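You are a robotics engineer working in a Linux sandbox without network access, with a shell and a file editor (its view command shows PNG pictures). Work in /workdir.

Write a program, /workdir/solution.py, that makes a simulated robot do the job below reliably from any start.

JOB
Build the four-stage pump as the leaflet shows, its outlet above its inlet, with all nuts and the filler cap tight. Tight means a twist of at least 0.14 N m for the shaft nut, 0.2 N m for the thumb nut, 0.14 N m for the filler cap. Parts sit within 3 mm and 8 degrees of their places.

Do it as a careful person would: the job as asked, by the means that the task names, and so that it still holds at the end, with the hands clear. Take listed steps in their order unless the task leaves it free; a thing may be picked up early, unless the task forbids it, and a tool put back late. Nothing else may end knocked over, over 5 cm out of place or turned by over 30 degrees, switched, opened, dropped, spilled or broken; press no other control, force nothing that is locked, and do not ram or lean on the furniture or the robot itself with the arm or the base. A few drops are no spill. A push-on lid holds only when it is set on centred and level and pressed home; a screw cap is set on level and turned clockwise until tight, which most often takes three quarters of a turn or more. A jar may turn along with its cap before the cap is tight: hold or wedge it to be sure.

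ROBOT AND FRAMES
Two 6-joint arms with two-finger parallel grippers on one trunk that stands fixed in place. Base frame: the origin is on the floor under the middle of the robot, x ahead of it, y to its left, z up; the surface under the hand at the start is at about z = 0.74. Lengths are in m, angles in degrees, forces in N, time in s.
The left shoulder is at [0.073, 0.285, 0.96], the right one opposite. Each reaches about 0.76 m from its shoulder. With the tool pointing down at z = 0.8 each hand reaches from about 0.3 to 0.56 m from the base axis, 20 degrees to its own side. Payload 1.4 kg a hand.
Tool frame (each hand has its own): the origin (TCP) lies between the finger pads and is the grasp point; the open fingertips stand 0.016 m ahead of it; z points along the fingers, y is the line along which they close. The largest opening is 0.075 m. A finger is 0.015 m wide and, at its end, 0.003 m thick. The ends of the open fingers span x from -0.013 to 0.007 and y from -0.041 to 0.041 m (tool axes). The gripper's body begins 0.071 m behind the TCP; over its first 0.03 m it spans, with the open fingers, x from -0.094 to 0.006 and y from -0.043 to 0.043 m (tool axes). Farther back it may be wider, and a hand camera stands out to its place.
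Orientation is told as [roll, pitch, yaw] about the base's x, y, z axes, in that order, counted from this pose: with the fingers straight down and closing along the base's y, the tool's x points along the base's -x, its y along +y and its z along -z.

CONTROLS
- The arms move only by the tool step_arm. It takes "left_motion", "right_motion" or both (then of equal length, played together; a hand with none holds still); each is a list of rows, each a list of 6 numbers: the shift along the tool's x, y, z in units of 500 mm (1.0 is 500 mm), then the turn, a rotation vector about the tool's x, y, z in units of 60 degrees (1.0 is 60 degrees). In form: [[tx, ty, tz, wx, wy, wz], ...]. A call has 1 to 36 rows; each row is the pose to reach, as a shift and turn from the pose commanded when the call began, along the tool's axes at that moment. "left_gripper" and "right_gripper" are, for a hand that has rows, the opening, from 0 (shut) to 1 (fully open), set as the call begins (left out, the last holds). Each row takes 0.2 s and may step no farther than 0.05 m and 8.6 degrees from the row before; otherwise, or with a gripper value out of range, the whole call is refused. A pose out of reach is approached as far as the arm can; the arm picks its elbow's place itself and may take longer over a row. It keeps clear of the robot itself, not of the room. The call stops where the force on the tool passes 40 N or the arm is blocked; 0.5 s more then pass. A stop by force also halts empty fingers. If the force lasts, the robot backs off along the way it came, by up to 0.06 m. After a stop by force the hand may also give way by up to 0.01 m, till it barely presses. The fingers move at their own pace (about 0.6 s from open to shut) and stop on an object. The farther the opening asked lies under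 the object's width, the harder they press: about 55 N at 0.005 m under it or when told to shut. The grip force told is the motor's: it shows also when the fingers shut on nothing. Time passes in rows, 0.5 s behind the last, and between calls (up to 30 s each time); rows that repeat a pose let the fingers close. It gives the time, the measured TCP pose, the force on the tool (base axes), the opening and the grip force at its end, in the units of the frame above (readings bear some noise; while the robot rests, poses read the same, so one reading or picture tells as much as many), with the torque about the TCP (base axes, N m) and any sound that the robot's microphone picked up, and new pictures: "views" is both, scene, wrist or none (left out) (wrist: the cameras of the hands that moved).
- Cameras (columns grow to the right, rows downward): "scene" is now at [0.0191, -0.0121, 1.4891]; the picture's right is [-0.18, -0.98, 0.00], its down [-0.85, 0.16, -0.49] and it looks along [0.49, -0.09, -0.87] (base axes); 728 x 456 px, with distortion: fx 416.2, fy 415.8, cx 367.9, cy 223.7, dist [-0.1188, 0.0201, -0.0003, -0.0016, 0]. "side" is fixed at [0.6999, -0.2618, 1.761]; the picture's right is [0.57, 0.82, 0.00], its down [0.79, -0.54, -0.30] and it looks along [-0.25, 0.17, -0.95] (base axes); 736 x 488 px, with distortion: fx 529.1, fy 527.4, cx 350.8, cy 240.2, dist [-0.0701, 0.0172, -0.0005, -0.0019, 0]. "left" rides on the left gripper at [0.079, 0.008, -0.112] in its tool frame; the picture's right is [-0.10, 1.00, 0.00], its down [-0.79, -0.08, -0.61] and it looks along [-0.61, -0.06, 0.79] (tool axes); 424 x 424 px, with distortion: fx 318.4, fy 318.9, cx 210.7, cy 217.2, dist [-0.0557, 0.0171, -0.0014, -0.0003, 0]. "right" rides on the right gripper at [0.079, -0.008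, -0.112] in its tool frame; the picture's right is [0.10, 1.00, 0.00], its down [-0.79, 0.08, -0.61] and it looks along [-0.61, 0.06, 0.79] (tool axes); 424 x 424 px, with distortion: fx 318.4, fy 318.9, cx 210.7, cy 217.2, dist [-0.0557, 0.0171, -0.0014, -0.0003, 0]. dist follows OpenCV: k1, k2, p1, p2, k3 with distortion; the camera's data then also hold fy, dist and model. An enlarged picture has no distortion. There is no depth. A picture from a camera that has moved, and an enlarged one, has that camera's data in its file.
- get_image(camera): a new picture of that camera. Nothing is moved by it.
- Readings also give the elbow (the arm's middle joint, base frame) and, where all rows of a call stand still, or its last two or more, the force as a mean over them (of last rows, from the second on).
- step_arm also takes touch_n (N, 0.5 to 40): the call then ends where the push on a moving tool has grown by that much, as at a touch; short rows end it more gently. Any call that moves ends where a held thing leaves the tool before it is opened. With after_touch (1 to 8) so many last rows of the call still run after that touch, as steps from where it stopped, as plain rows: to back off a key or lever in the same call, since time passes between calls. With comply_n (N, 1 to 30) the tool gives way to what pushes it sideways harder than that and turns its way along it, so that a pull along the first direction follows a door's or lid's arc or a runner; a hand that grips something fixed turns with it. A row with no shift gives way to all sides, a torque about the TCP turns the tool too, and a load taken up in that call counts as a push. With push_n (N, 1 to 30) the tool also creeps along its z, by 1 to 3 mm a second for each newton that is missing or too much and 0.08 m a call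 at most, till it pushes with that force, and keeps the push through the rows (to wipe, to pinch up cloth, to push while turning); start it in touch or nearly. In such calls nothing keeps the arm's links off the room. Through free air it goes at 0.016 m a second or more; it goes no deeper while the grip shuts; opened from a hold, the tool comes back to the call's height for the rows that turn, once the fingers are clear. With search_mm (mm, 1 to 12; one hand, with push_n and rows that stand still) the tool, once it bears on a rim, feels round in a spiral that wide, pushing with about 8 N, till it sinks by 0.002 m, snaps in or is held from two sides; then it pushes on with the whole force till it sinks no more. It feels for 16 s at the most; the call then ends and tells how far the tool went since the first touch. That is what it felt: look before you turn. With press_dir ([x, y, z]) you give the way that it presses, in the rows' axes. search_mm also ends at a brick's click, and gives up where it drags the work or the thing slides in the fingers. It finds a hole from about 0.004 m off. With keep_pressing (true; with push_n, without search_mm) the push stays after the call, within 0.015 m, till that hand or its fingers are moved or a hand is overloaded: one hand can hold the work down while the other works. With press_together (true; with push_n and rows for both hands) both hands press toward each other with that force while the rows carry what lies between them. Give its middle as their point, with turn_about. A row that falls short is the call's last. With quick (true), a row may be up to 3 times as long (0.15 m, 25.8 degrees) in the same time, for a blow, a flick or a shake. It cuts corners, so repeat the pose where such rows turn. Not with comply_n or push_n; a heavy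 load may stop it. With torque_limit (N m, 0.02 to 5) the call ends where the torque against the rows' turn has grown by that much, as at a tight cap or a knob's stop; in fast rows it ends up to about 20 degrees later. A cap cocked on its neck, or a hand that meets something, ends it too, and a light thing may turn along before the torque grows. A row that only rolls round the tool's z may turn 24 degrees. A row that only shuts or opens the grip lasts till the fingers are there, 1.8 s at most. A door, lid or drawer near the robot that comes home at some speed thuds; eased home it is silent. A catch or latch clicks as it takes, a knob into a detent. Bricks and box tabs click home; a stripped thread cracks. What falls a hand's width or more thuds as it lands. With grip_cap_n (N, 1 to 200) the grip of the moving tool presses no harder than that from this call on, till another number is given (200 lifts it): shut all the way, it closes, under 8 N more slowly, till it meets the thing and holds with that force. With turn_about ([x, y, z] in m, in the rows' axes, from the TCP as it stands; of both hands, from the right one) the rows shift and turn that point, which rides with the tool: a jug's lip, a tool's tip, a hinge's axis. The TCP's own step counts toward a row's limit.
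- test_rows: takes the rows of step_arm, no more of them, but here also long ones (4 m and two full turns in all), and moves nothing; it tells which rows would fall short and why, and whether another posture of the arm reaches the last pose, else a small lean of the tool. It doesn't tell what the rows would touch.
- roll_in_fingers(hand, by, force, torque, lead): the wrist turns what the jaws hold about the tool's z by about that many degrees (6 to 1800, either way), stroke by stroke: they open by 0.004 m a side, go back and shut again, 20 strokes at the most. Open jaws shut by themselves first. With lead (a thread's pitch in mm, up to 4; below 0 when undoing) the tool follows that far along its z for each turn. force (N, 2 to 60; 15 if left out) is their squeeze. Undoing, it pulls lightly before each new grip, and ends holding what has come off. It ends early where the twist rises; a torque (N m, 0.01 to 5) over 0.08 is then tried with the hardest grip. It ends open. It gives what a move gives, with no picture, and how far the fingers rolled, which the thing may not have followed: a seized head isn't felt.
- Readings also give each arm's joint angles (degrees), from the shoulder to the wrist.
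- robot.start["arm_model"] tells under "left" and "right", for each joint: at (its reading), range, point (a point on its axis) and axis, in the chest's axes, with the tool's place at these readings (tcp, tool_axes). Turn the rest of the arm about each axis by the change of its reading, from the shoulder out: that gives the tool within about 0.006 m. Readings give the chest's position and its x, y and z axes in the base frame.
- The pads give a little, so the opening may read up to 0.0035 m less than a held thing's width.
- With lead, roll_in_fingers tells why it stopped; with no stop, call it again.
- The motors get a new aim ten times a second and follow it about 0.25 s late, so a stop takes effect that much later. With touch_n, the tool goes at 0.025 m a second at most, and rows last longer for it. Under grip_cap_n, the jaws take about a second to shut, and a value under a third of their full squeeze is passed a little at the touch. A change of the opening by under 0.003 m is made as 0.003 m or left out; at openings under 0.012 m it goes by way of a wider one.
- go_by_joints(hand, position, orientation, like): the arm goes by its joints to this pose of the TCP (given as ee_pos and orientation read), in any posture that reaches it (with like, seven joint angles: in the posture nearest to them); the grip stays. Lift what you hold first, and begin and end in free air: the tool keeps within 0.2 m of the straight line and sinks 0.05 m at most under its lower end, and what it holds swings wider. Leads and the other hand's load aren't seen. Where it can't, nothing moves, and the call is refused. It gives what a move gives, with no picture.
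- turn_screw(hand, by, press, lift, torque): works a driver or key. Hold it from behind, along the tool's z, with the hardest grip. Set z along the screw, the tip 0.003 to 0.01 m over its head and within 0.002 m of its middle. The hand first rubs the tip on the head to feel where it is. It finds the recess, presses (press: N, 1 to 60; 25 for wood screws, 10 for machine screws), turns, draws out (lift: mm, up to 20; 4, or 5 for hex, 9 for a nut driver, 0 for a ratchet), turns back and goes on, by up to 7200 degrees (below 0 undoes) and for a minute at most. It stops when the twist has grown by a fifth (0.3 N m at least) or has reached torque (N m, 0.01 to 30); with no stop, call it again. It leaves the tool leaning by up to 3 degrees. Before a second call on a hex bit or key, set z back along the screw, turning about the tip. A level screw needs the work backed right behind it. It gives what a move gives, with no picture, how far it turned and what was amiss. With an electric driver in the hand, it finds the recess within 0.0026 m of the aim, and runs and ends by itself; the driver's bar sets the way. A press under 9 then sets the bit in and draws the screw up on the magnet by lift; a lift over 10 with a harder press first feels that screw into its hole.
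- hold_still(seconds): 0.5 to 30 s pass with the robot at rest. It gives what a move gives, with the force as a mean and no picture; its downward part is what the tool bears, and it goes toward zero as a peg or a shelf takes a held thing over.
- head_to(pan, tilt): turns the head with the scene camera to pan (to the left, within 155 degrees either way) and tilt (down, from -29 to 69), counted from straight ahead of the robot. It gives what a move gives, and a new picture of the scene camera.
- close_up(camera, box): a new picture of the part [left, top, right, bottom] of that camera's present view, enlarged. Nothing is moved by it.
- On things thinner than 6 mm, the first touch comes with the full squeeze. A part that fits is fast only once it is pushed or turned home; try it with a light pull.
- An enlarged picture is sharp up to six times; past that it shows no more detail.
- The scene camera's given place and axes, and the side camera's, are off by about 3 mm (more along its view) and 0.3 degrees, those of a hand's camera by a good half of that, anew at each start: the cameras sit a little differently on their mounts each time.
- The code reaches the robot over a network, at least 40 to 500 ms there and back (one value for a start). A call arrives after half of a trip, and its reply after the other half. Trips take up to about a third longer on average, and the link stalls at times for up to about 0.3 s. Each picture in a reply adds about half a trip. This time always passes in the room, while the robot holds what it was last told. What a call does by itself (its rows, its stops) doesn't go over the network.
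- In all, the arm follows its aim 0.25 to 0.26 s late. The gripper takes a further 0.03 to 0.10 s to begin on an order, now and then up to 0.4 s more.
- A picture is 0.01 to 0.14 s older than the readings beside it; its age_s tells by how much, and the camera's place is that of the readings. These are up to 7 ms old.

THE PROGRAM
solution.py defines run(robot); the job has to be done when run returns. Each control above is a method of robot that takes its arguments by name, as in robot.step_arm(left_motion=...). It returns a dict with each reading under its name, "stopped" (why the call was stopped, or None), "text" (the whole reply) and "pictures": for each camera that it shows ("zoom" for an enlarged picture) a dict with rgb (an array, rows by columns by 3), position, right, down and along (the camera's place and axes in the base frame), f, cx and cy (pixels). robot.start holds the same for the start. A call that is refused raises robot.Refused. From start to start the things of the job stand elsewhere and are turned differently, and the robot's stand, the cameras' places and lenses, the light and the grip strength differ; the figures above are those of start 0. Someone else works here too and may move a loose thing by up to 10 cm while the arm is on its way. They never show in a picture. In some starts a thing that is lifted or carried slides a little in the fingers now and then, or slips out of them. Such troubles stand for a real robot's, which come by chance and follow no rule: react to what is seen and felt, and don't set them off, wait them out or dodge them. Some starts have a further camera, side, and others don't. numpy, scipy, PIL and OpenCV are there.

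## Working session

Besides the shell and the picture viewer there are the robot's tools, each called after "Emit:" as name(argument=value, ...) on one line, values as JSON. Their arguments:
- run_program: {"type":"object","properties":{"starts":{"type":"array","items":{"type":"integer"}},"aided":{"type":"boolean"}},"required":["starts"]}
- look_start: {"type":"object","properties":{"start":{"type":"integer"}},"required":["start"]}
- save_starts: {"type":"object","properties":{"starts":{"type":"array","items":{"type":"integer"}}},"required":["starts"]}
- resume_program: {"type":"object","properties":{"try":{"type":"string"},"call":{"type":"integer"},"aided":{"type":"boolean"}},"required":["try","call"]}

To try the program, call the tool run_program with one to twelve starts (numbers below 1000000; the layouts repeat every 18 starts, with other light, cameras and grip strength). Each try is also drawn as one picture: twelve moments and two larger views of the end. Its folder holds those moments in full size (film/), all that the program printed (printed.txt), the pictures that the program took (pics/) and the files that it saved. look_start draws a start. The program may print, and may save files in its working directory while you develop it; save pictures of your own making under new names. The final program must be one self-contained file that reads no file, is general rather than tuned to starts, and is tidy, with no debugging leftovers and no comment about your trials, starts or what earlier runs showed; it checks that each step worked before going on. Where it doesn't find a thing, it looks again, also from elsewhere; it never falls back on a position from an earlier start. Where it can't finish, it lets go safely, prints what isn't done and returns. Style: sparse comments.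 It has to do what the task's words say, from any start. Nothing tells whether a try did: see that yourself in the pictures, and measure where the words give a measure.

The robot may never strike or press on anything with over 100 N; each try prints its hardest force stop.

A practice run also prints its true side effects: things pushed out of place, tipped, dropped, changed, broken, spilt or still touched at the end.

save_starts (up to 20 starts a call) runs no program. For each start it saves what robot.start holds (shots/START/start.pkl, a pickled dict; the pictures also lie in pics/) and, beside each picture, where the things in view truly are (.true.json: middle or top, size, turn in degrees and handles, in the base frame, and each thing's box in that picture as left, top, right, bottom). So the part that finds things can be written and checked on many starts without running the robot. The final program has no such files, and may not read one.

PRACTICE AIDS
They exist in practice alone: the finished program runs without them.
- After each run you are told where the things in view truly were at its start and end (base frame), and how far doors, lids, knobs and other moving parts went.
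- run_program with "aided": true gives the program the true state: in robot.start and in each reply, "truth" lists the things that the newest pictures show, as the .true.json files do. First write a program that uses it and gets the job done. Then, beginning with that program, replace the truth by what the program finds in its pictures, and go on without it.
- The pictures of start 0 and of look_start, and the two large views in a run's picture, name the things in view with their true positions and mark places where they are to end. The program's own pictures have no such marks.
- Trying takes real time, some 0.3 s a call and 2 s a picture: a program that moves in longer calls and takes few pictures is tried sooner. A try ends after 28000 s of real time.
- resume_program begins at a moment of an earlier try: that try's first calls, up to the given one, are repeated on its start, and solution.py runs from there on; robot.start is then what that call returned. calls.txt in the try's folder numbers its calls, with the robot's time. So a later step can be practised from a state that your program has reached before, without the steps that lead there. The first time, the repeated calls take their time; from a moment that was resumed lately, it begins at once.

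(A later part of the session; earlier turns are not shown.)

```bash
cd /workdir; ls; wc -l src/*.py dev/*.py; cat src/a_geometry.py src/b_vision.py
```

```text
dev
pics
runs
shots
solution.py
src
start0
tools
  114 src/a_geometry.py
  251 src/b_vision.py
  199 src/c_models.py
  181 src/d_arm.py
  109 src/e_bench.py
   42 dev/common.py
   25 dev/harness.py
   86 dev/lib.py
 1007 total
"""Builds the four-stage pump with two arms, guided by the head and hand cameras."""
from functools import lru_cache
from types import SimpleNamespace

import cv2
import numpy as np
from scipy.spatial.transform import Rotation

UP = np.array([0.0, 0.0, 1.0])
FLIP = np.diag([-1.0, 1.0, -1.0])
EYE = np.eye(3)
DEG = np.pi / 180


class Trouble(Exception):
    """A step did not work out."""


def unit(v):
    return v / np.linalg.norm(v, axis=-1, keepdims=True)


def wrap(a, period=360.0):
    return (a + period / 2) % period - period / 2


def rotation(vector):
    return Rotation.from_rotvec(vector).as_matrix()


def rotvec(R):
    return Rotation.from_matrix(R).as_rotvec()


def about(axis, angle):
    """Rotations by angles in radians about the x (0), y (1) or z (2) axis."""
    R = np.zeros(np.shape(angle) + (3, 3))
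    i, j = (axis + 1) % 3, (axis + 2) % 3
    R[..., axis, axis] = 1
    R[..., i, i] = R[..., j, j] = np.cos(angle)
    R[..., j, i] = np.sin(angle)
    R[..., i, j] = -np.sin(angle)
    return R


def apply(R, v):
    return (R @ np.asarray(v, float)[..., None])[..., 0]


def leaning(heading, lean):
    """Tool axes with a level closing line and the fingers leaning toward the heading."""
    return about(2, np.multiply(heading, DEG)) @ about(1, np.multiply(lean, -DEG)) @ FLIP


def toward(heading):
    return about(2, np.multiply(heading, DEG))[..., 0]


def bearing(v):
    return np.arctan2(v[..., 1], v[..., 0]) / DEG


def skew(v):
    return np.array([[0, -v[2], v[1]], [v[2], 0, -v[0]], [-v[1], v[0], 0]])


class Linkage:
    """Closed-form kinematics of one arm; all six angles are zero with the tool straight down."""

    SHOULDER, UPPER, FORE, WRIST = 0.02, 0.264, (0.245, 0.06), 0.0739
    HAND = np.array([0.044, 0.0, 0.1663])

    def __init__(self, start, hand):
        model = start["arm_model"][hand]
        points = np.array(model["point"]) @ np.array(start["chest axes"]) + start["chest position"]
        self.base = np.array([points[0, 0], points[0, 1], points[1, 2]])
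        side = 1 if hand == "left" else -1
        ranges = np.array(model["range"], float)[[0, 1, 3, 4, 5, 6]] - np.c_[[0, 0, 90, 90, 90, 0]]
        self.limits = np.sort(ranges * np.c_[[-side, 1, 1, 1, side, side]], axis=1) * DEG

    def joints(self, q):
        """Places of the elbow, the forearm's end and the wrist, and the hand's turn."""
        swing = about(2, q[..., 0])
        pitch = np.cumsum(q[..., 1:4], axis=-1)
        upper, fore, wrist = (swing @ about(1, pitch[..., k]) for k in range(3))
        elbow = self.base + swing[..., 0] * self.SHOULDER + upper[..., 2] * self.UPPER
        end = elbow + fore[..., 0] * self.FORE[0] + fore[..., 2] * self.FORE[1]
        return elbow, end, end - wrist[..., 2] * self.WRIST, wrist @ about(0, q[..., 4]) @ about(2, q[..., 5])

    def forward(self, q):
        _, _, wrist, turn = self.joints(q)
        return wrist - turn @ self.HAND, turn @ FLIP

    def inverse(self, p, R):
        """Joint angles; not a number where the pose is beyond the arm's length."""
        turn = R @ FLIP
        w = p + turn @ self.HAND - self.base
        swing = np.arctan2(w[..., 1], w[..., 0])
        M = about(2, -swing) @ turn
        pitch = np.arctan2(M[..., 0, 2], M[..., 2, 2])
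        x = np.hypot(w[..., 0], w[..., 1]) - self.SHOULDER + self.WRIST * np.sin(pitch)
        z = w[..., 2] + self.WRIST * np.cos(pitch)
        fore = np.hypot(*self.FORE)
        cosine = (x * x + z * z - self.UPPER ** 2 - fore ** 2) / (2 * self.UPPER * fore)
        bend = np.arccos(np.where(np.abs(cosine) < 1, cosine, np.nan))
        shoulder = np.arctan2(x, z) - np.arctan2(fore * np.sin(bend), self.UPPER + fore * np.cos(bend))
        elbow = bend - np.arctan2(*self.FORE)
        return np.stack([swing, shoulder, elbow, pitch - shoulder - elbow,
                         -np.arcsin(M[..., 1, 2]), np.arctan2(M[..., 1, 0], M[..., 1, 1])], axis=-1)

    def margin(self, q):
        """Degrees left to the nearest joint limit."""
        room = np.minimum(q - self.limits[:, 0], self.limits[:, 1] - q).min(axis=-1) / DEG
        return np.nan_to_num(room, nan=-90.0)


# ---------------------------------------------------------------- pictures and edge models

LIGHT, GREEN, RED, WARM, ANY = range(5)


class View:
    """An undistorted picture with its camera's pose."""

    def __init__(self, picture):
        self.p = np.array(picture["position"], float)
        self.R = Rotation.from_matrix(np.c_[picture["right"], picture["down"], picture["along"]]).as_matrix()
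        self.f = np.array([picture["f"], picture.get("fy", picture["f"])])
        self.c = np.array([picture["cx"], picture["cy"]])
        self.dist = np.array(picture.get("dist", np.zeros(5)), float)
        self.K = np.array([[self.f[0], 0, self.c[0]], [0, self.f[1], self.c[1]], [0, 0, 1]])
        self.rgb = np.ascontiguousarray(picture["rgb"])
        if self.dist.any():
            self.rgb = cv2.undistort(self.rgb, self.K, self.dist)
        self.size = np.array(self.rgb.shape[1::-1])
        r, g, b = cv2.split(cv2.GaussianBlur(self.rgb.astype(np.float32), (0, 0), 0.8) / 100)
        self.channels = np.dstack([(r + g + b) / 3, g - r, r - g, (r + g) / 2 - b])
        self.mask = np.zeros(self.rgb.shape[:2], np.uint8)

    def pixel(self, X, camera=None):
        p, R = camera or (self.p, self.R)
        Y = (X - p) @ R
        return Y[..., :2] / np.maximum(Y[..., 2:], 1e-3) * self.f + self.c

    def ray(self, uv):
        n = (np.asarray(uv, float) - self.c) / self.f
        return np.concatenate([n, np.ones(n.shape[:-1] + (1,))], -1) @ self.R.T

    def on_level(self, uv, z):
        d = self.ray(uv)
        return self.p + d * (z - self.p[2]) / d[..., 2:]

    def seen_from(self, t, R):
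        """The camera's pose in the frame of a thing at (t, R)."""
        return (self.p - t) @ R, R.T @ self.R

    def sample(self, X, image=None):
        u = self.pixel(X).astype(np.float32).reshape(X.shape[0], -1, 2)
        image = self.rgb if image is None else image
        values = cv2.remap(image, u[..., 0], u[..., 1], cv2.INTER_LINEAR, borderMode=cv2.BORDER_REPLICATE)
        return values.reshape(X.shape[:-1] + image.shape[2:]).astype(np.float32)

    def shows(self, X, camera=None, border=3):
        u = self.pixel(X, camera)
        k = np.clip(u, 0, self.size - 1).astype(int)
        return (u > border).all(-1) & (u < self.size - 1 - border).all(-1) & (self.mask[k[..., 1], k[..., 0]] == 0)

    def cover(self, X, grow=2):
        """Masks the convex outline of these points."""
        outline = cv2.convexHull(np.clip(self.pixel(X), -5000, 5000).astype(np.int32))
        cv2.fillConvexPoly(self.mask, outline, 1)
        cv2.polylines(self.mask, [outline], True, 1, 2 * grow + 1)

    def box_round(self, X, camera=None):
        """The part of this camera's raw picture that holds the points."""
        p, R = camera or (self.p, self.R)
        u = cv2.projectPoints((X - p) @ R, np.zeros(3), np.zeros(3), self.K, self.dist)[0][:, 0]
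        half = self.size / 2 * np.clip((np.ptp(u, axis=0) / self.size).max(), 1 / 6, 0.97)
        middle = np.clip((u.min(0) + u.max(0)) / 2, half, self.size - half)
        return [float(v) for v in np.r_[middle - half, middle + half]]


# An edge model has one row a point: place, tangent, outward direction, channel, sign of the step outward.
def edge_points(X, tangent, outward, channel, sign):
    n = len(X)
    return np.c_[X, np.broadcast_to(tangent, (n, 3)), np.broadcast_to(outward, (n, 3)),
                 np.full(n, channel), np.full(n, sign)]


def line(a, b, outward, channel=ANY, sign=0, n=12):
    a, b = np.array(a, float), np.array(b, float)
    return edge_points(a + (np.arange(n)[:, None] + 0.5) / n * (b - a), unit(b - a), outward, channel, sign)


def ring(centre, radius, channel=ANY, sign=0, n=36, middle=0.0, half=180.0, axes=EYE):
    a = (middle - half + 2 * half * (np.arange(n) + 0.5) / n) * DEG
    outward = np.outer(np.cos(a), axes[0]) + np.outer(np.sin(a), axes[1])
    tangent = np.outer(-np.sin(a), axes[0]) + np.outer(np.cos(a), axes[1])
    return edge_points(centre + radius * outward, tangent, outward, channel, sign)


def flanks(centre, radius, low, high, eye, channel=ANY, sign=0, n=10):
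    """The two outlines of an upright cylinder."""
    foot = np.array([centre[0], centre[1], 0])
    spread = np.arccos(min(radius / np.hypot(*(eye - foot)[:2]), 1)) / DEG
    sides = [toward(bearing(eye - foot) + s * spread) for s in (-1, 1)]
    return np.vstack([line(foot + radius * o + low * UP, foot + radius * o + high * UP, o, channel, sign, n)
                      for o in sides])


def unhidden(E, eye, cylinders=(), boxes=(), slack=0.0004):
    X = E[:, :3]
    d = eye - X
    d = np.where(np.abs(d) < 1e-9, 1e-9, d)
    hidden = np.zeros(len(X), bool)
    for x, y, radius, low, high in cylinders:
        o = X[:, :2] - [x, y]
        a, b = (d[:, :2] ** 2).sum(1), (o * d[:, :2]).sum(1)
        disc = b * b - a * ((o * o).sum(1) - (radius - slack) ** 2)
        root = np.sqrt(np.maximum(disc, 0))
        u, v = (low + slack - X[:, 2]) / d[:, 2], (high - slack - X[:, 2]) / d[:, 2]
        enter = np.maximum((-b - root) / a, np.minimum(u, v)).clip(min=0)
        hidden |= (disc > 0) & (enter < np.minimum((-b + root) / a, np.maximum(u, v)).clip(max=1))
    for low, high in boxes:
        u, v = (np.add(low, slack) - X) / d, (np.subtract(high, slack) - X) / d
        hidden |= np.minimum(u, v).max(1).clip(min=0) < np.maximum(u, v).min(1).clip(max=1)
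    return E[~hidden]


def edge_pixels(view, E, camera):
    u = view.pixel(E[:, :3], camera)
    tangent = unit(view.pixel(E[:, :3] + 1e-4 * E[:, 3:6], camera) - u + 1e-9)
    normal = tangent[:, ::-1] * [1, -1]
    outward = view.pixel(E[:, :3] + 1e-4 * E[:, 6:9], camera) - u
    return u, normal * np.where((outward * normal).sum(1) < 0, -1, 1)[:, None], tangent


def find_steps(view, E, u, normal, tangent, span):
    """Offsets and strengths of the steps in colour across each edge point."""
    k = np.arange(-span - 1, span + 2)
    profile = 0
    for side in (-1.5, 0, 1.5):
        xy = (u[:, None] + side * tangent[:, None] + k[None, :, None] * normal[:, None]).astype(np.float32)
        profile = profile + cv2.remap(view.channels, xy[..., 0], xy[..., 1], cv2.INTER_LINEAR,
                                      borderMode=cv2.BORDER_REPLICATE) / 3
    G = (profile[:, 2:] - profile[:, :-2]) / 2
    channel = E[:, 9].astype(int)
    signed = np.take_along_axis(G, np.minimum(channel, WARM)[:, None, None], 2)[..., 0] * E[:, 10:11]
    either = np.sqrt(G[..., LIGHT] ** 2 + G[..., GREEN] ** 2 + 2 * G[..., WARM] ** 2)
    S = np.where((channel == ANY)[:, None], either, signed.clip(min=0))
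    S = S / (profile[..., LIGHT].mean(1, keepdims=True) + 0.15)
    before, here, after = S[:, :-2], S[:, 1:-1], S[:, 2:]
    peak = (here > before) & (here >= after) & (here > 0.012) & (here > 0.3 * here.max(1, keepdims=True))
    offset = np.arange(1 - span, span) + 0.5 * (before - after) / np.where(peak, before - 2 * here + after, -1)
    return np.where(peak, offset, 1e3), here


def likely_shifts(view, E, camera, reach, count):
    """Shifts in the picture that lay the model's edges on those seen."""
    k = max(1, int(np.ceil(reach / 22)))
    w, h = view.size // k
    small = cv2.resize(view.channels[:h * k, :w * k], (w, h), interpolation=cv2.INTER_AREA)
    small = cv2.GaussianBlur(small, (0, 0), 1.0)
    free = cv2.resize(view.mask, (w, h), interpolation=cv2.INTER_NEAREST)[..., None] == 0
    m = int(np.ceil(reach / k))
    gy, gx = (np.pad(g * free / (small[..., :1] + 0.15), ((m + 1, m + 2), (m + 1, m + 2), (0, 0)))
              for g in np.gradient(small, axis=(0, 1)))
    u, normal, _ = edge_pixels(view, E, camera)
    votes = np.zeros((2 * m + 1, 2 * m + 1), np.float32)
    for (x, y), n, e in zip(np.round((u + 0.5) / k + 0.5).astype(int), normal.astype(np.float32), E):
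        dx, dy = gx[y:y + 2 * m + 1, x:x + 2 * m + 1], gy[y:y + 2 * m + 1, x:x + 2 * m + 1]
        across, along = dx * n[0] + dy * n[1], dx * n[1] - dy * n[0]
        if e[9] == ANY:
            weights = np.float32([1, 1, 0, 2])
            vote = 0.6 * (np.sqrt(across ** 2 @ weights) - np.sqrt(along ** 2 @ weights))
        else:
            vote = across[..., int(e[9])] * e[10] - 0.7 * np.abs(along[..., int(e[9])])
        vote = vote.clip(min=0)
        votes += vote / (vote + 0.03)
    shifts = []
    for _ in range(count):
        y, x = np.unravel_index(votes.argmax(), votes.shape)
        shifts.append(np.array([x - m, y - m], float) * k)
        votes[max(0, y - 3):y + 4, max(0, x - 3):x + 4] = 0
    return shifts, k


def pixel_motion(view, X, t, R):
    """Motion in the picture of a thing's points for each of its six twists."""
    W = X @ R.T
    Y = (W + t - view.p) @ view.R
    D = view.R.T[None, :2] - (Y[:, :2] / Y[:, 2:])[:, :, None] * view.R.T[None, 2:]
    D = D * view.f[None, :, None] / Y[:, 2, None, None]
    return np.concatenate([D, np.cross(W[:, None], D)], 2)


class Fit:
    """A model laid on a picture: its pose, how sure that is, and how well the edges agree."""

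    def __init__(self, t, R, score=-1.0, cov=None):
        self.t, self.R, self.score, self.cov = t, R, score, cov


def twisted(t, R, twist):
    return t + twist[:3], rotation(twist[3:]) @ R


def slack(shift, turn):
    """One-sigma twists from shifts in mm and turns in degrees along the base axes."""
    return np.diag(np.r_[np.broadcast_to(shift, 3) / 1000, np.broadcast_to(turn, 3) * DEG])


def fit_model(view, model, t0, R0, B, count=3, noise=1.5):
    """Pose of a model near (t0, R0); the columns of B are the one-sigma twists that it may be off by."""
    def visible(t, R):
        camera = view.seen_from(t, R)
        E = model(camera[0])
        return E[view.shows(E[:, :3], camera)], camera

    best = Fit(t0, R0)
    first, camera = visible(t0, R0)
    if len(first) < 8:
        return best
    motion = pixel_motion(view, first[:, :3], t0, R0) @ B
    common = motion.mean(0)
    shifts, grain = likely_shifts(view, first, camera, np.clip(3 * np.linalg.norm(common, 2), 6, 130), count)
    wide = np.clip(2 * np.sqrt(((motion - common) ** 2).sum((1, 2)).mean()), 2 * grain + 3, 22)
    for shift in shifts:
        x = common.T @ np.linalg.solve(common @ common.T + np.eye(2), shift)
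        for span in (wide, wide * 0.6 + 1, wide * 0.3 + 2, 4, 3):
            t, R = twisted(t0, R0, B @ x)
            E, camera = visible(t, R)
            if len(E) < 8:
                break
            u, normal, tangent = edge_pixels(view, E, camera)
            offsets, strengths = find_steps(view, E, u, normal, tangent, int(span) + 2)
            A = np.einsum("ni,nij->nj", normal, pixel_motion(view, E[:, :3], t, R)) @ B
            relative = strengths / (strengths.max(1, keepdims=True) + 1e-6)
            rows, start = np.arange(len(E)), x
            for scale in np.geomspace(span * 0.6, max(span * 0.25, 0.8), 4):
                misses = offsets - (A @ (x - start))[:, None]
                pick = np.argmax(relative / (1 + (misses / scale) ** 2), 1)
                miss, clear = misses[rows, pick], strengths[rows, pick] / (strengths[rows, pick] + 0.02)
                weight = clear / (1 + (miss / scale) ** 2) ** 2 / max(noise, scale) ** 2
                H = (A * weight[:, None]).T @ A + np.eye(len(x))
                x = x + np.linalg.solve(H, A.T @ (weight * miss) - x)
        else:
            score = (np.exp(-0.5 * miss ** 2) * clear).sum() / max(len(E), len(first)) - 0.002 * x @ x
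            if score > best.score:
                best = Fit(*twisted(t0, R0, B @ x), score, B @ np.linalg.inv(H) @ B.T)
    return best


def search_model(view, model, t0, R0, B, enough=0.5, tries=12):
    """Fits anew from spread guesses of distance and turn until the fit is good."""
    guesses = np.random.default_rng(0).normal(size=(tries, B.shape[1]))
    best = fit_model(view, model, t0, R0, B)
    for guess in guesses:
        if best.score > enough:
            break
        t, R = twisted(t0, R0, B @ guess)
        back = rotation(np.cross(unit(t - view.p), unit(t0 - view.p)))
        fit = fit_model(view, model, view.p + back @ (t - view.p), back @ R, B, count=2)
        best = max(best, fit, key=lambda f: f.score)
    return best
```

```bash
cd /workdir; cat src/c_models.py src/d_arm.py
```

```text
# ---------------------------------------------------------------- shapes, in mm

MM = 0.001
NEAR, FAR, ROUND = 0, 180, None

# A finger along its length (tool z): its thickness and its far edge (tool x); the near edge is straight.
FINGER = np.array([[15.2, 2.63, -6], [10, 3.64, -10], [0, 5.42, -18], [-10, 7.11, -25], [-20, 10.96, -32],
                   [-35, 17.36, -50], [-55, 23, -85]])
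FINGER_NEAR = 6.0
FINGER_INNER = np.array([[14, -6.2], [10, -9.75], [3, -16.2], [-6, -22.3], [-16, -28.6]])

# Pump frame: origin on the table under the shaft, x away from the robot.
PUMP = SimpleNamespace(
    fixture_x=66.1, fixture_y=78.1, fixture_low=8.6, fixture_top=8.0, screw_x=58.0, screw_y=70.0, screw_r=4.25,
    screw_top=9.8, plate_x=49.05, plate_y=61.4, plate_low=11.4, plate_top=17.9, body_r=32.8, body_top=53.0,
    ring_outer=24.4, ring_low=54.15, ring_inner=20.7, ring_top=57.55, inlet_x=49.4, inlet_z=34.15, inlet_r=10.8,
    rod_y=50.0, rod_r=3.75, rod_thread=178.7, rod_top=197.2, thread_r=3.72, tip_r=2.6, hex_r=5.72, hex_top=136.0,
    shaft_thread=143.05, shaft_top=154.45)

IMPELLER = SimpleNamespace(
    disc_r=23.5, disc_top=2.25, hub_r=9.1, hub_top=12.0, hex_r=6.1, vane_at=29.4, vane_sweep=4.16, vane_curl=-0.017,
    vane_top=9.1, vane_half=0.9, vane_end=22.3)

HEAD = SimpleNamespace(
    body_r=28.7, shoulder=21.0, top_r=25.95, top=23.65, ear_y=50.0, ear_r=11.8, ear_low=14.15, hole_r=4.4,
    arm_half=9.9, boss_r=12.3, boss_top=32.3, neck_r=8.95, neck_tip=7.9, neck_top=40.0, port_x=46.0, port_z=13.2,
    port_r=10.35)

# Turned parts: rims as (radius, height, the half that shows), walls as (radius, low, high), knurl as (lobes, depth).
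TURNED = {
    "seal": ([[11.72, 11, ROUND], [6.3, 11, ROUND], [12.04, 8.27, NEAR], [11.96, 0.1, NEAR]],
             [[12, 8.5, 10.7], [12, 0.3, 2.5]], None),
    "sleeve": ([[9.06, 11.8, FAR], [9.61, 11.39, NEAR], [7.02, 12.04, NEAR], [6.1, 10.91, FAR], [9.58, 0.42, NEAR]],
               [[9.5, 1, 11]], None),
    "collar": ([[8.88, 7.8, FAR], [9.08, 7.79, NEAR], [5.28, 8.08, NEAR], [4.46, 7.1, FAR], [9.01, 0.22, NEAR]],
               [[9, 0.6, 7.4]], None),
    "diffuser": ([[29.02, 0.23, NEAR], [29.07, 23.62, NEAR], [23.46, 28, ROUND], [21.73, 28.3, FAR],
                  [10.4, 28.05, ROUND], [12.09, 28.03, NEAR]], [[29, 1, 23]], None),
    "shaft nut": ([[8.88, 14, ROUND], [9.74, 13.21, NEAR], [4.54, 14, ROUND], [9.74, 0.3, NEAR]],
                  [[9.6, 1, 13]], [14, 0.029]),
    "thumb nut": ([[12.85, 13, FAR], [13.1, 12.7, NEAR], [4.6, 13.07, ROUND], [13.1, 3.25, NEAR]],
                  [[12.98, 4, 12.5]], [16, 0.031]),
    "cap": ([[13.31, 14, ROUND], [14.59, 12.85, NEAR], [14.6, 0.3, NEAR]], [[14.47, 1, 12.5]], [18, 0.034]),
}


def in_metres(edges):
    return np.vstack(edges) * ([MM] * 3 + [1] * 8)


def polyline(points, channel=ANY, sign=0, n=1):
    """Edges along a chain of points that has its outside on the right, seen from above."""
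    a, b = np.repeat(points[:-1], n, axis=0), np.repeat(points[1:], n, axis=0)
    share = np.tile((np.arange(n) + 0.5) / n, len(points) - 1)[:, None]
    return edge_points(a + share * (b - a), unit(b - a), unit(np.cross(b - a, UP)), channel, sign)


def turned_edges(kind, eye):
    rims, walls, knurl = TURNED[kind]
    eye = eye / MM
    edges = [flanks([0, 0], r, low, high, eye, n=int(high - low) // 2 + 2) for r, low, high in walls]
    for r, z, half in rims:
        if knurl:
            k = np.arange(2 * knurl[0] + 1)
            rim = polyline(r * (1 - knurl[1] * (k % 2))[:, None] * toward(k * 180 / knurl[0]) + z * UP)
        else:
            rim = ring(z * UP, r, n=40)
        shown = half is ROUND or np.abs(wrap(bearing(rim) - bearing(eye) - half)) < 80
        edges.append(rim[shown].reshape(-1, rim.shape[1]))
    return in_metres(edges)


def impeller_edges(eye):
    d, eye = IMPELLER, eye / MM
    front = bearing(eye)
    edges = [ring([0, 0, 0], d.disc_r, n=24, middle=front, half=85), ring(d.disc_top * UP, d.disc_r, n=16, middle=front, half=70),
             ring(d.hub_top * UP, d.hub_r, LIGHT, -1, 30),
             polyline(d.hex_r * toward(np.arange(7) * 60) + d.hub_top * UP, LIGHT, 1, 4)]
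    r = np.linspace(10.5, d.vane_end, 7)[:, None]
    for k in range(6):
        spine = r * toward(60 * k + d.vane_at + (r[:, 0] - 16) * (d.vane_sweep + d.vane_curl * (r[:, 0] - 16)))
        side = unit(np.cross(np.gradient(spine, axis=0), UP)) * d.vane_half
        spine = spine + d.vane_top * UP
        edges += [polyline(spine + side, LIGHT, -1), polyline((spine - side)[::-1], LIGHT, -1)]
    return unhidden(in_metres(edges), eye * MM, [np.array([0, 0, d.hub_r, 0, d.hub_top]) * MM])


def head_solids():
    d = HEAD
    cylinders = [[0, 0, d.body_r, 0, d.shoulder], [0, 0, d.top_r, 0, d.top], [0, 0, d.boss_r, 0, d.boss_top],
                 [0, 0, d.neck_r, 0, d.neck_top - 1], [0, d.ear_y, d.ear_r, d.ear_low, d.top],
                 [0, -d.ear_y, d.ear_r, d.ear_low, d.top]]
    boxes = [[[-d.arm_half, -d.ear_y, d.ear_low], [d.arm_half, d.ear_y, d.top]],
             [[1 - d.port_x, -8, d.port_z - 8], [0, 8, d.port_z + 8]]]
    return np.array(cylinders) * MM, np.array(boxes) * MM


def head_edges(eye):
    d, eye = HEAD, eye / MM
    front = bearing(eye)
    edges = [ring([0, 0, 0], d.body_r, GREEN, -1, 20, front, 80), flanks([0, 0], d.body_r, 1, d.shoulder - 1, eye, GREEN, -1, 6),
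             ring(d.top * UP, d.top_r, ANY, 0, 16, 180, 60), ring(d.top * UP, d.top_r, ANY, 0, 16, 0, 60),
             ring(d.neck_top * UP, d.neck_tip, ANY, 0, 14, front + 180, 70), ring(d.boss_top * UP, d.neck_r, GREEN, 1, 10, front, 70),
             flanks([0, 0], d.neck_r, d.boss_top + 1, d.neck_top - 1, eye, ANY, 0, 3),
             ring(d.boss_top * UP, d.boss_r, ANY, 0, 12, front, 70)]
    for s in (-1, 1):
        ear = np.array([0, s * d.ear_y, 0])
        edges += [ring(ear + d.top * UP, d.ear_r, ANY, 0, 22, 90 * s, 115), ring(ear + d.top * UP, d.hole_r, ANY, 0, 14),
                  ring(ear + d.ear_low * UP, d.ear_r, ANY, 0, 12, bearing(eye - ear), 80),
                  flanks(ear, d.ear_r, d.ear_low + 1, d.top - 1, eye, GREEN, -1, 3)]
        edges += [line([x, s * 29, d.top], [x, s * 42, d.top], [x, 0, 0], n=5) for x in (-d.arm_half, d.arm_half)]
        across = s * unit(np.cross(eye - d.port_z * UP, EYE[0]))
        rim = d.port_z * UP + d.port_r * across
        edges.append(line(rim - [31, 0, 0], rim - [d.port_x - 2, 0, 0], across, GREEN, -1, 6))
    edges.append(ring([-d.port_x, 0, d.port_z], d.port_r - 0.5, ANY, 0, 20, axes=EYE[1:]))
    return unhidden(in_metres(edges), eye * MM, *head_solids())


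def part_edges(kind):
    return {"impeller": impeller_edges, "head": head_edges}.get(kind) or (lambda eye: turned_edges(kind, eye))


def base_solids():
    d = PUMP
    cylinders = [[0, 0, d.body_r, 0, d.body_top], [0, 0, 5, 0, d.hex_top]]
    boxes = [[[1 - d.inlet_x, -13, d.inlet_z - 11], [0, 13, d.inlet_z + 11]],
             [[1 - d.plate_x, 1 - d.plate_y, d.plate_low], [d.plate_x - 1, d.plate_y - 1, d.plate_top - 1]]]
    for s in (-1, 1):
        cylinders += [[0, s * d.rod_y, d.rod_r, 0, d.rod_top - 2], [0, s * d.rod_y, 8, 0, d.plate_top + 16]]
        boxes += [[[s * 56 - 7, -18, 0], [s * 56 + 7, 18, 20]], [[-16, s * 68 - 7, 0], [16, s * 68 + 7, 20]]]
    return np.array(cylinders) * MM, np.array(boxes) * MM


def base_edges(eye):
    d, eye = PUMP, eye / MM
    front = bearing(eye)
    edges = []
    for s in (-1, 1):
        for half, low, top, channel, sign, n in (([d.plate_x, d.plate_y], d.plate_low, d.plate_top, GREEN, -1, 20),
                                                 ([d.fixture_x, d.fixture_y], d.fixture_low, d.fixture_top, WARM, 1, 16)):
            for i in (0, 1):
                middle = s * half[i] * EYE[i] + (low if eye[i] * s > half[i] else top) * UP
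                reach = (half[1 - i] - 4) * EYE[1 - i]
                edges.append(line(middle - reach, middle + reach, s * EYE[i], channel, sign, n))
        edges += [ring([s * d.screw_x, y, d.screw_top], d.screw_r, LIGHT, 1, 8) for y in (-d.screw_y, d.screw_y)]
        rod = np.array([0, s * d.rod_y, 0])
        edges.append(flanks(rod, d.rod_r, 40, d.rod_thread - 2, eye, n=24))
    for y, low, top in ((0, d.shaft_thread, d.shaft_top), (d.rod_y, d.rod_thread, d.rod_top), (-d.rod_y, d.rod_thread, d.rod_top)):
        facing = bearing(eye - [0, y, 0])
        edges += [flanks([0, y], d.thread_r, low + 1, top - 2, eye, n=4), ring([0, y, top], d.tip_r, ANY, 0, 6, facing + 180, 55),
                  ring([0, y, low], d.rod_r, ANY, 0, 4, facing, 55)]
    corners = d.hex_r * toward(30 + 60 * np.arange(6))
    order = np.argsort(wrap(bearing(corners - eye) - front - 180))
    edges += [line(c + 60 * UP, c + (d.hex_top - 1) * UP, c, n=16) for c in corners[order[[0, -1]]]]
    edges += [ring(d.ring_low * UP, d.ring_outer, GREEN, 1, 20, front, 73), ring(d.ring_top * UP, d.ring_inner, GREEN, -1, 20, front, 73),
              ring(d.body_top * UP, d.body_r, ANY, 0, 24, front + 180, 75), flanks([0, 0], d.body_r, 28, d.body_top - 3, eye, n=5),
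              ring([-d.inlet_x, 0, d.inlet_z], d.inlet_r, RED, -1, 24, axes=EYE[1:])]
    return unhidden(in_metres(edges), eye * MM, *base_solids())


def finger_edges(width):
    edges = []
    for s in (-1, 1):
        outer = np.c_[np.full(6, FINGER_NEAR), s * (width / MM / 2 + FINGER[:6, 1]), FINGER[:6, 0]]
        inner = np.c_[FINGER_INNER[:, 1], np.full(5, s * width / MM / 2), FINGER_INNER[:, 0]]
        edges += [line(a, b, [0, s, 0], LIGHT, 1, 5) for a, b in zip(outer[:-1], outer[1:])]
        edges += [line(a, b, [0, -s, 0], LIGHT, 1, 5) for a, b in zip(inner[:-1], inner[1:])]
        edges.append(line(outer[0] - [0, s * 2, 0], outer[0], UP, LIGHT, 1, 4))
    edges = in_metres(edges)
    return lambda eye: edges


def finger_solids(width):
    """Convex pieces of the hand that show in its own camera."""
    stations = np.array([[[x, width / MM / 2 + y, z] for x in (FINGER_NEAR, far) for y in (0, thick)]
                         for z, thick, far in FINGER])
    pieces = [stations[k:k + 2].reshape(-1, 3) * [1, s, 1] for k in range(len(stations) - 1) for s in (-1, 1)]
    rail = np.array([[x, y, z] for x in (-94, 6) for y in (-70, 70) for z in (-60, -80)])
    return [piece * MM for piece in pieces + [rail]]


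@lru_cache(maxsize=None)
def hand_balls(width_mm):
    """Balls (x, y, z, radius) that fill the hand; the fingers' come first."""
    balls = []
    for z in (13, 7, 0, -8, -17, -28, -40, -50):
        thick, far = (np.interp(-z, -FINGER[:, 0], FINGER[:, k]) for k in (1, 2))
        r = thick / 2
        for x in np.linspace(FINGER_NEAR - r, far + r, 4):
            balls += [[x, s * (width_mm / 2 + r), z, r] for s in (-1, 1)]
    balls += [[x, y, -70, 11] for x in np.linspace(-83, -5, 6) for y in np.linspace(-33, 33, 5)]
    balls += [[-44, 0, z, 33] for z in (-100, -125, -150)] + [[-44, 0, -175, 45], [-80, 0, -88, 17]]
    balls += [[x, 0, -112, 9] for x in (-5, 10, 25, 40, 55)] + [[86, y, -120, 14] for y in (-8, 8)]
    return np.array(balls) * MM


FINGER_BALLS = 64


# ---------------------------------------------------------------- the arms

def between(a, b, shares):
    """Poses on the straight way from pose a to pose b."""
    shares = np.asarray(shares, float)[:, None]
    return a[0] + shares * (b[0] - a[0]), rotation(shares * rotvec(b[1] @ a[1].T)) @ a[1]


class Arm:
    """One arm, moved in true coordinates by way of an error model learnt from its camera."""

    # Joint offsets, sag, shift and turn of the arm's base, shift and turn of the tool.
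    SPREAD = np.r_[np.array([0.7, 0.7, 0.7, 4, 2.5, 3, 0.5, 0.5, 1, 0.5]) * DEG,
                   [0.015] * 3, [0.4 * DEG] * 3, [0.003] * 3, [0.7 * DEG] * 3]

    def __init__(self, robot, hand):
        self.robot, self.hand = robot, hand
        self.side = 1 if hand == "left" else -1
        self.link = Linkage(robot.start, hand)
        self.errors = np.zeros(len(self.SPREAD))
        self.doubt = np.diag(self.SPREAD)
        self.sightings = []
        self.finger_shift = np.zeros(3)
        self.read(robot.start)
        self.lens = View(robot.start["pictures"][hand])
        self.mount = self.lens.seen_from(*self.link.forward(self.q))
        self.aim = self.wanted = self.q

    def read(self, reply):
        turn = Rotation.from_euler("xyz", reply[self.hand + "_orientation"], degrees=True).as_matrix()
        self.q = self.link.inverse(np.array(reply[self.hand + "_ee_pos"]), turn @ FLIP)
        self.width = reply[self.hand + "_width"]
        self.force = np.array(reply[self.hand + "_ft_force"])
        self.torque = np.array(reply[self.hand + "_ft_torque"])
        return reply

    @staticmethod
    def bend(q, e):
        pitch = np.cumsum(q[..., 1:4], axis=-1)
        sag = np.zeros(q.shape)
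        sag[..., 1:4] = e[6:9] * np.sin(pitch + [0, np.pi / 2, 0])
        sag[..., 4] = e[9] * np.cos(pitch[..., 2]) * np.sin(q[..., 4])
        return e[:6] + sag

    def pose(self, q=None, errors=None):
        """True pose of the tool at these readings."""
        q = self.q if q is None else q
        e = self.errors if errors is None else errors
        p, R = self.link.forward(q + self.bend(q, e))
        R = R @ rotation(e[19:22])
        p = p + R @ (e[16:19] + self.finger_shift) - self.link.base
        tilt = rotation(e[13:16])
        return self.link.base + e[10:13] + apply(tilt, p), tilt @ R

    def angles(self, p, R):
        """Readings at which the tool truly has this pose."""
        e = self.errors
        back = rotation(-e[13:16])
        R = back @ R
        p = apply(back, p - self.link.base - e[10:13]) + self.link.base - R @ (e[16:19] + self.finger_shift)
        true = self.link.inverse(p, R @ rotation(-e[19:22]))
        return true - self.bend(true - self.bend(true - e[:6], e), e)

    def margin(self, p, R):
        return self.link.margin(self.angles(p, R))

    def camera(self, q=None, errors=None):
        p, R = self.pose(q, errors)
        return p + R @ (self.mount[0] - self.finger_shift), R @ self.mount[1]

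    def look(self, points):
        """An enlarged picture of the points, placed where the camera truly is."""
        box = self.lens.box_round(points, self.camera())
        view = View(self.robot.close_up(camera=self.hand, box=box)["pictures"]["zoom"])
        axes = view.R @ self.mount[1].T
        self.q = self.link.inverse(view.p - axes @ self.mount[0], axes)
        view.p, view.R = self.camera()
        p, R = self.pose()
        for solid in finger_solids(self.width):
            view.cover(p + solid @ R.T)
        return view

    def misjudged(self, q, errors, t):
        """The twist by which a thing at t would seem off if the errors were these."""
        (p, R), (p1, R1) = self.camera(q), self.camera(q, errors)
        turn = R @ R1.T
        return np.r_[p + turn @ (t - p1) - t, rotvec(turn)]

    def uncertainty(self, t):
        """One-sigma twists of a thing at t as this arm's camera sees it."""
        B = np.array([self.misjudged(self.q, self.errors + 0.01 * d, t) / 0.01 for d in self.doubt.T]).T
        return np.linalg.cholesky(B @ B.T + slack(0.6, 0.15) ** 2)

    def learn(self, view, fit, t, R):
        """Refines the error model from a fit of a thing whose true pose is (t, R)."""
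        weight = np.linalg.inv(np.linalg.cholesky(fit.cov + slack(0.4, 0.12) ** 2))
        self.sightings.append((self.q, (fit.t - view.p) @ view.R, view.R.T @ fit.R, t, R, weight))

        def residuals(x):
            rows = []
            for q, seen_t, seen_R, t, R, weight in self.sightings:
                p, axes = self.camera(q, x * self.SPREAD)
                rows.append(weight @ np.r_[p + axes @ seen_t - t, rotvec(axes @ seen_R @ R.T)])
            return np.concatenate(rows)

        x = self.errors / self.SPREAD
        for round_ in range(3):
            r = residuals(x)
            J = np.array([residuals(x + 1e-3 * d) - r for d in np.eye(len(x))]).T / 1e-3
            weights = 1 / np.sqrt(1 + (r / 3) ** 2) if round_ else np.ones(len(r))
            H = (J * weights[:, None]).T @ J + np.eye(len(x))
            x = x - np.linalg.solve(H, J.T @ (weights * r) + x)
        self.errors = x * self.SPREAD
        self.doubt = self.SPREAD[:, None] * np.linalg.cholesky(np.linalg.inv(H))
        return np.abs(residuals(x)).max()

    def send(self, aims, grip=None, **options):
        """Plays joint aims as rows; tells whether they ran to the end."""
        for k in range(0, len(aims), 36):
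            p0, R0 = self.link.forward(self.aim)
            p, R = self.link.forward(aims[k:k + 36])
            rows = np.c_[(p - p0) @ R0 / 0.5, rotvec(R0.T @ R) / DEG / 60]
            order = {self.hand + "_motion": rows.tolist(), **options}
            if grip is not None:
                order[self.hand + "_gripper"] = float(np.clip(grip / 0.075, 0, 1))
            self.reply = self.read(self.robot.step_arm(**order))
            if self.reply["stopped"] or "out of reach" in self.reply["text"]:
                self.aim = self.wanted = self.q
                return False
            self.aim = aims[k:k + 36][-1]
        return True

    def follow(self, path, speed=0.2, spin=38.0, rest=0, keep_lead=True, **options):
        """Goes through joint postures at an even pace, in m/s and degrees/s."""
        lead = self.aim - self.wanted if keep_lead else 0
        way = np.vstack([self.aim, np.asarray(path) + lead])
        if np.isnan(way).any():
            raise Trouble("a pose is out of reach")
        way = np.clip(way, self.link.limits[:, 0] + 0.005, self.link.limits[:, 1] - 0.005)
        fine = np.linspace(0, len(way) - 1, 12 * len(way))
        way = np.array([np.interp(fine, np.arange(len(way)), joint) for joint in way.T]).T
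        p, R = self.link.forward(way)
        turns = np.linalg.norm(rotvec(R[:-1].transpose(0, 2, 1) @ R[1:]), axis=1) / DEG
        rows = np.r_[0, np.cumsum(np.maximum(np.linalg.norm(np.diff(p, axis=0), axis=1) / speed, turns / spin))] / 0.2
        marks = np.linspace(0, rows[-1], int(rows[-1]) + 2)[1:]
        aims = np.array([np.interp(np.r_[marks, [rows[-1]] * rest], rows, joint) for joint in way.T]).T
        self.wanted = path[-1]
        return self.send(aims, **options)

    def straight(self, p, R=None, **options):
        start = self.pose(self.wanted)
        goal = p, start[1] if R is None else R
        return self.follow(self.angles(*between(start, goal, np.linspace(0, 1, 9)[1:])), **options)

    def settle(self, p, R=None, within=0.0006, tries=4):
        """Nudges the aim until the tool has come to the pose."""
        R = self.pose(self.wanted)[1] if R is None else R
        self.wanted = self.angles(p, R)
        for k in range(tries):
            here, axes = self.pose()
            if np.linalg.norm(here - p) < within and np.linalg.norm(rotvec(axes @ R.T)) < 0.6 * DEG:
                break
            self.aim, step = self.aim, np.clip(self.wanted - self.q, -0.05, 0.05) * (1.0 if k == 0 else 0.8)
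            wanted = self.wanted
            self.follow([wanted + step], speed=0.03, rest=1)
            self.wanted = wanted
        return np.linalg.norm(self.pose()[0] - p)

    def grip(self, width, **options):
        self.send(self.aim[None], grip=width, **options)
        return self.width

    def jump(self, p, R):
        """Goes to a pose by the joints, which also makes the aim known again."""
        q = self.angles(p, R)
        p, R = self.link.forward(q)
        angles = Rotation.from_matrix(R @ FLIP).as_euler("xyz", degrees=True)
        self.read(self.robot.go_by_joints(hand=self.hand, position=p.tolist(), orientation=angles.tolist()))
        self.aim = self.wanted = q
```

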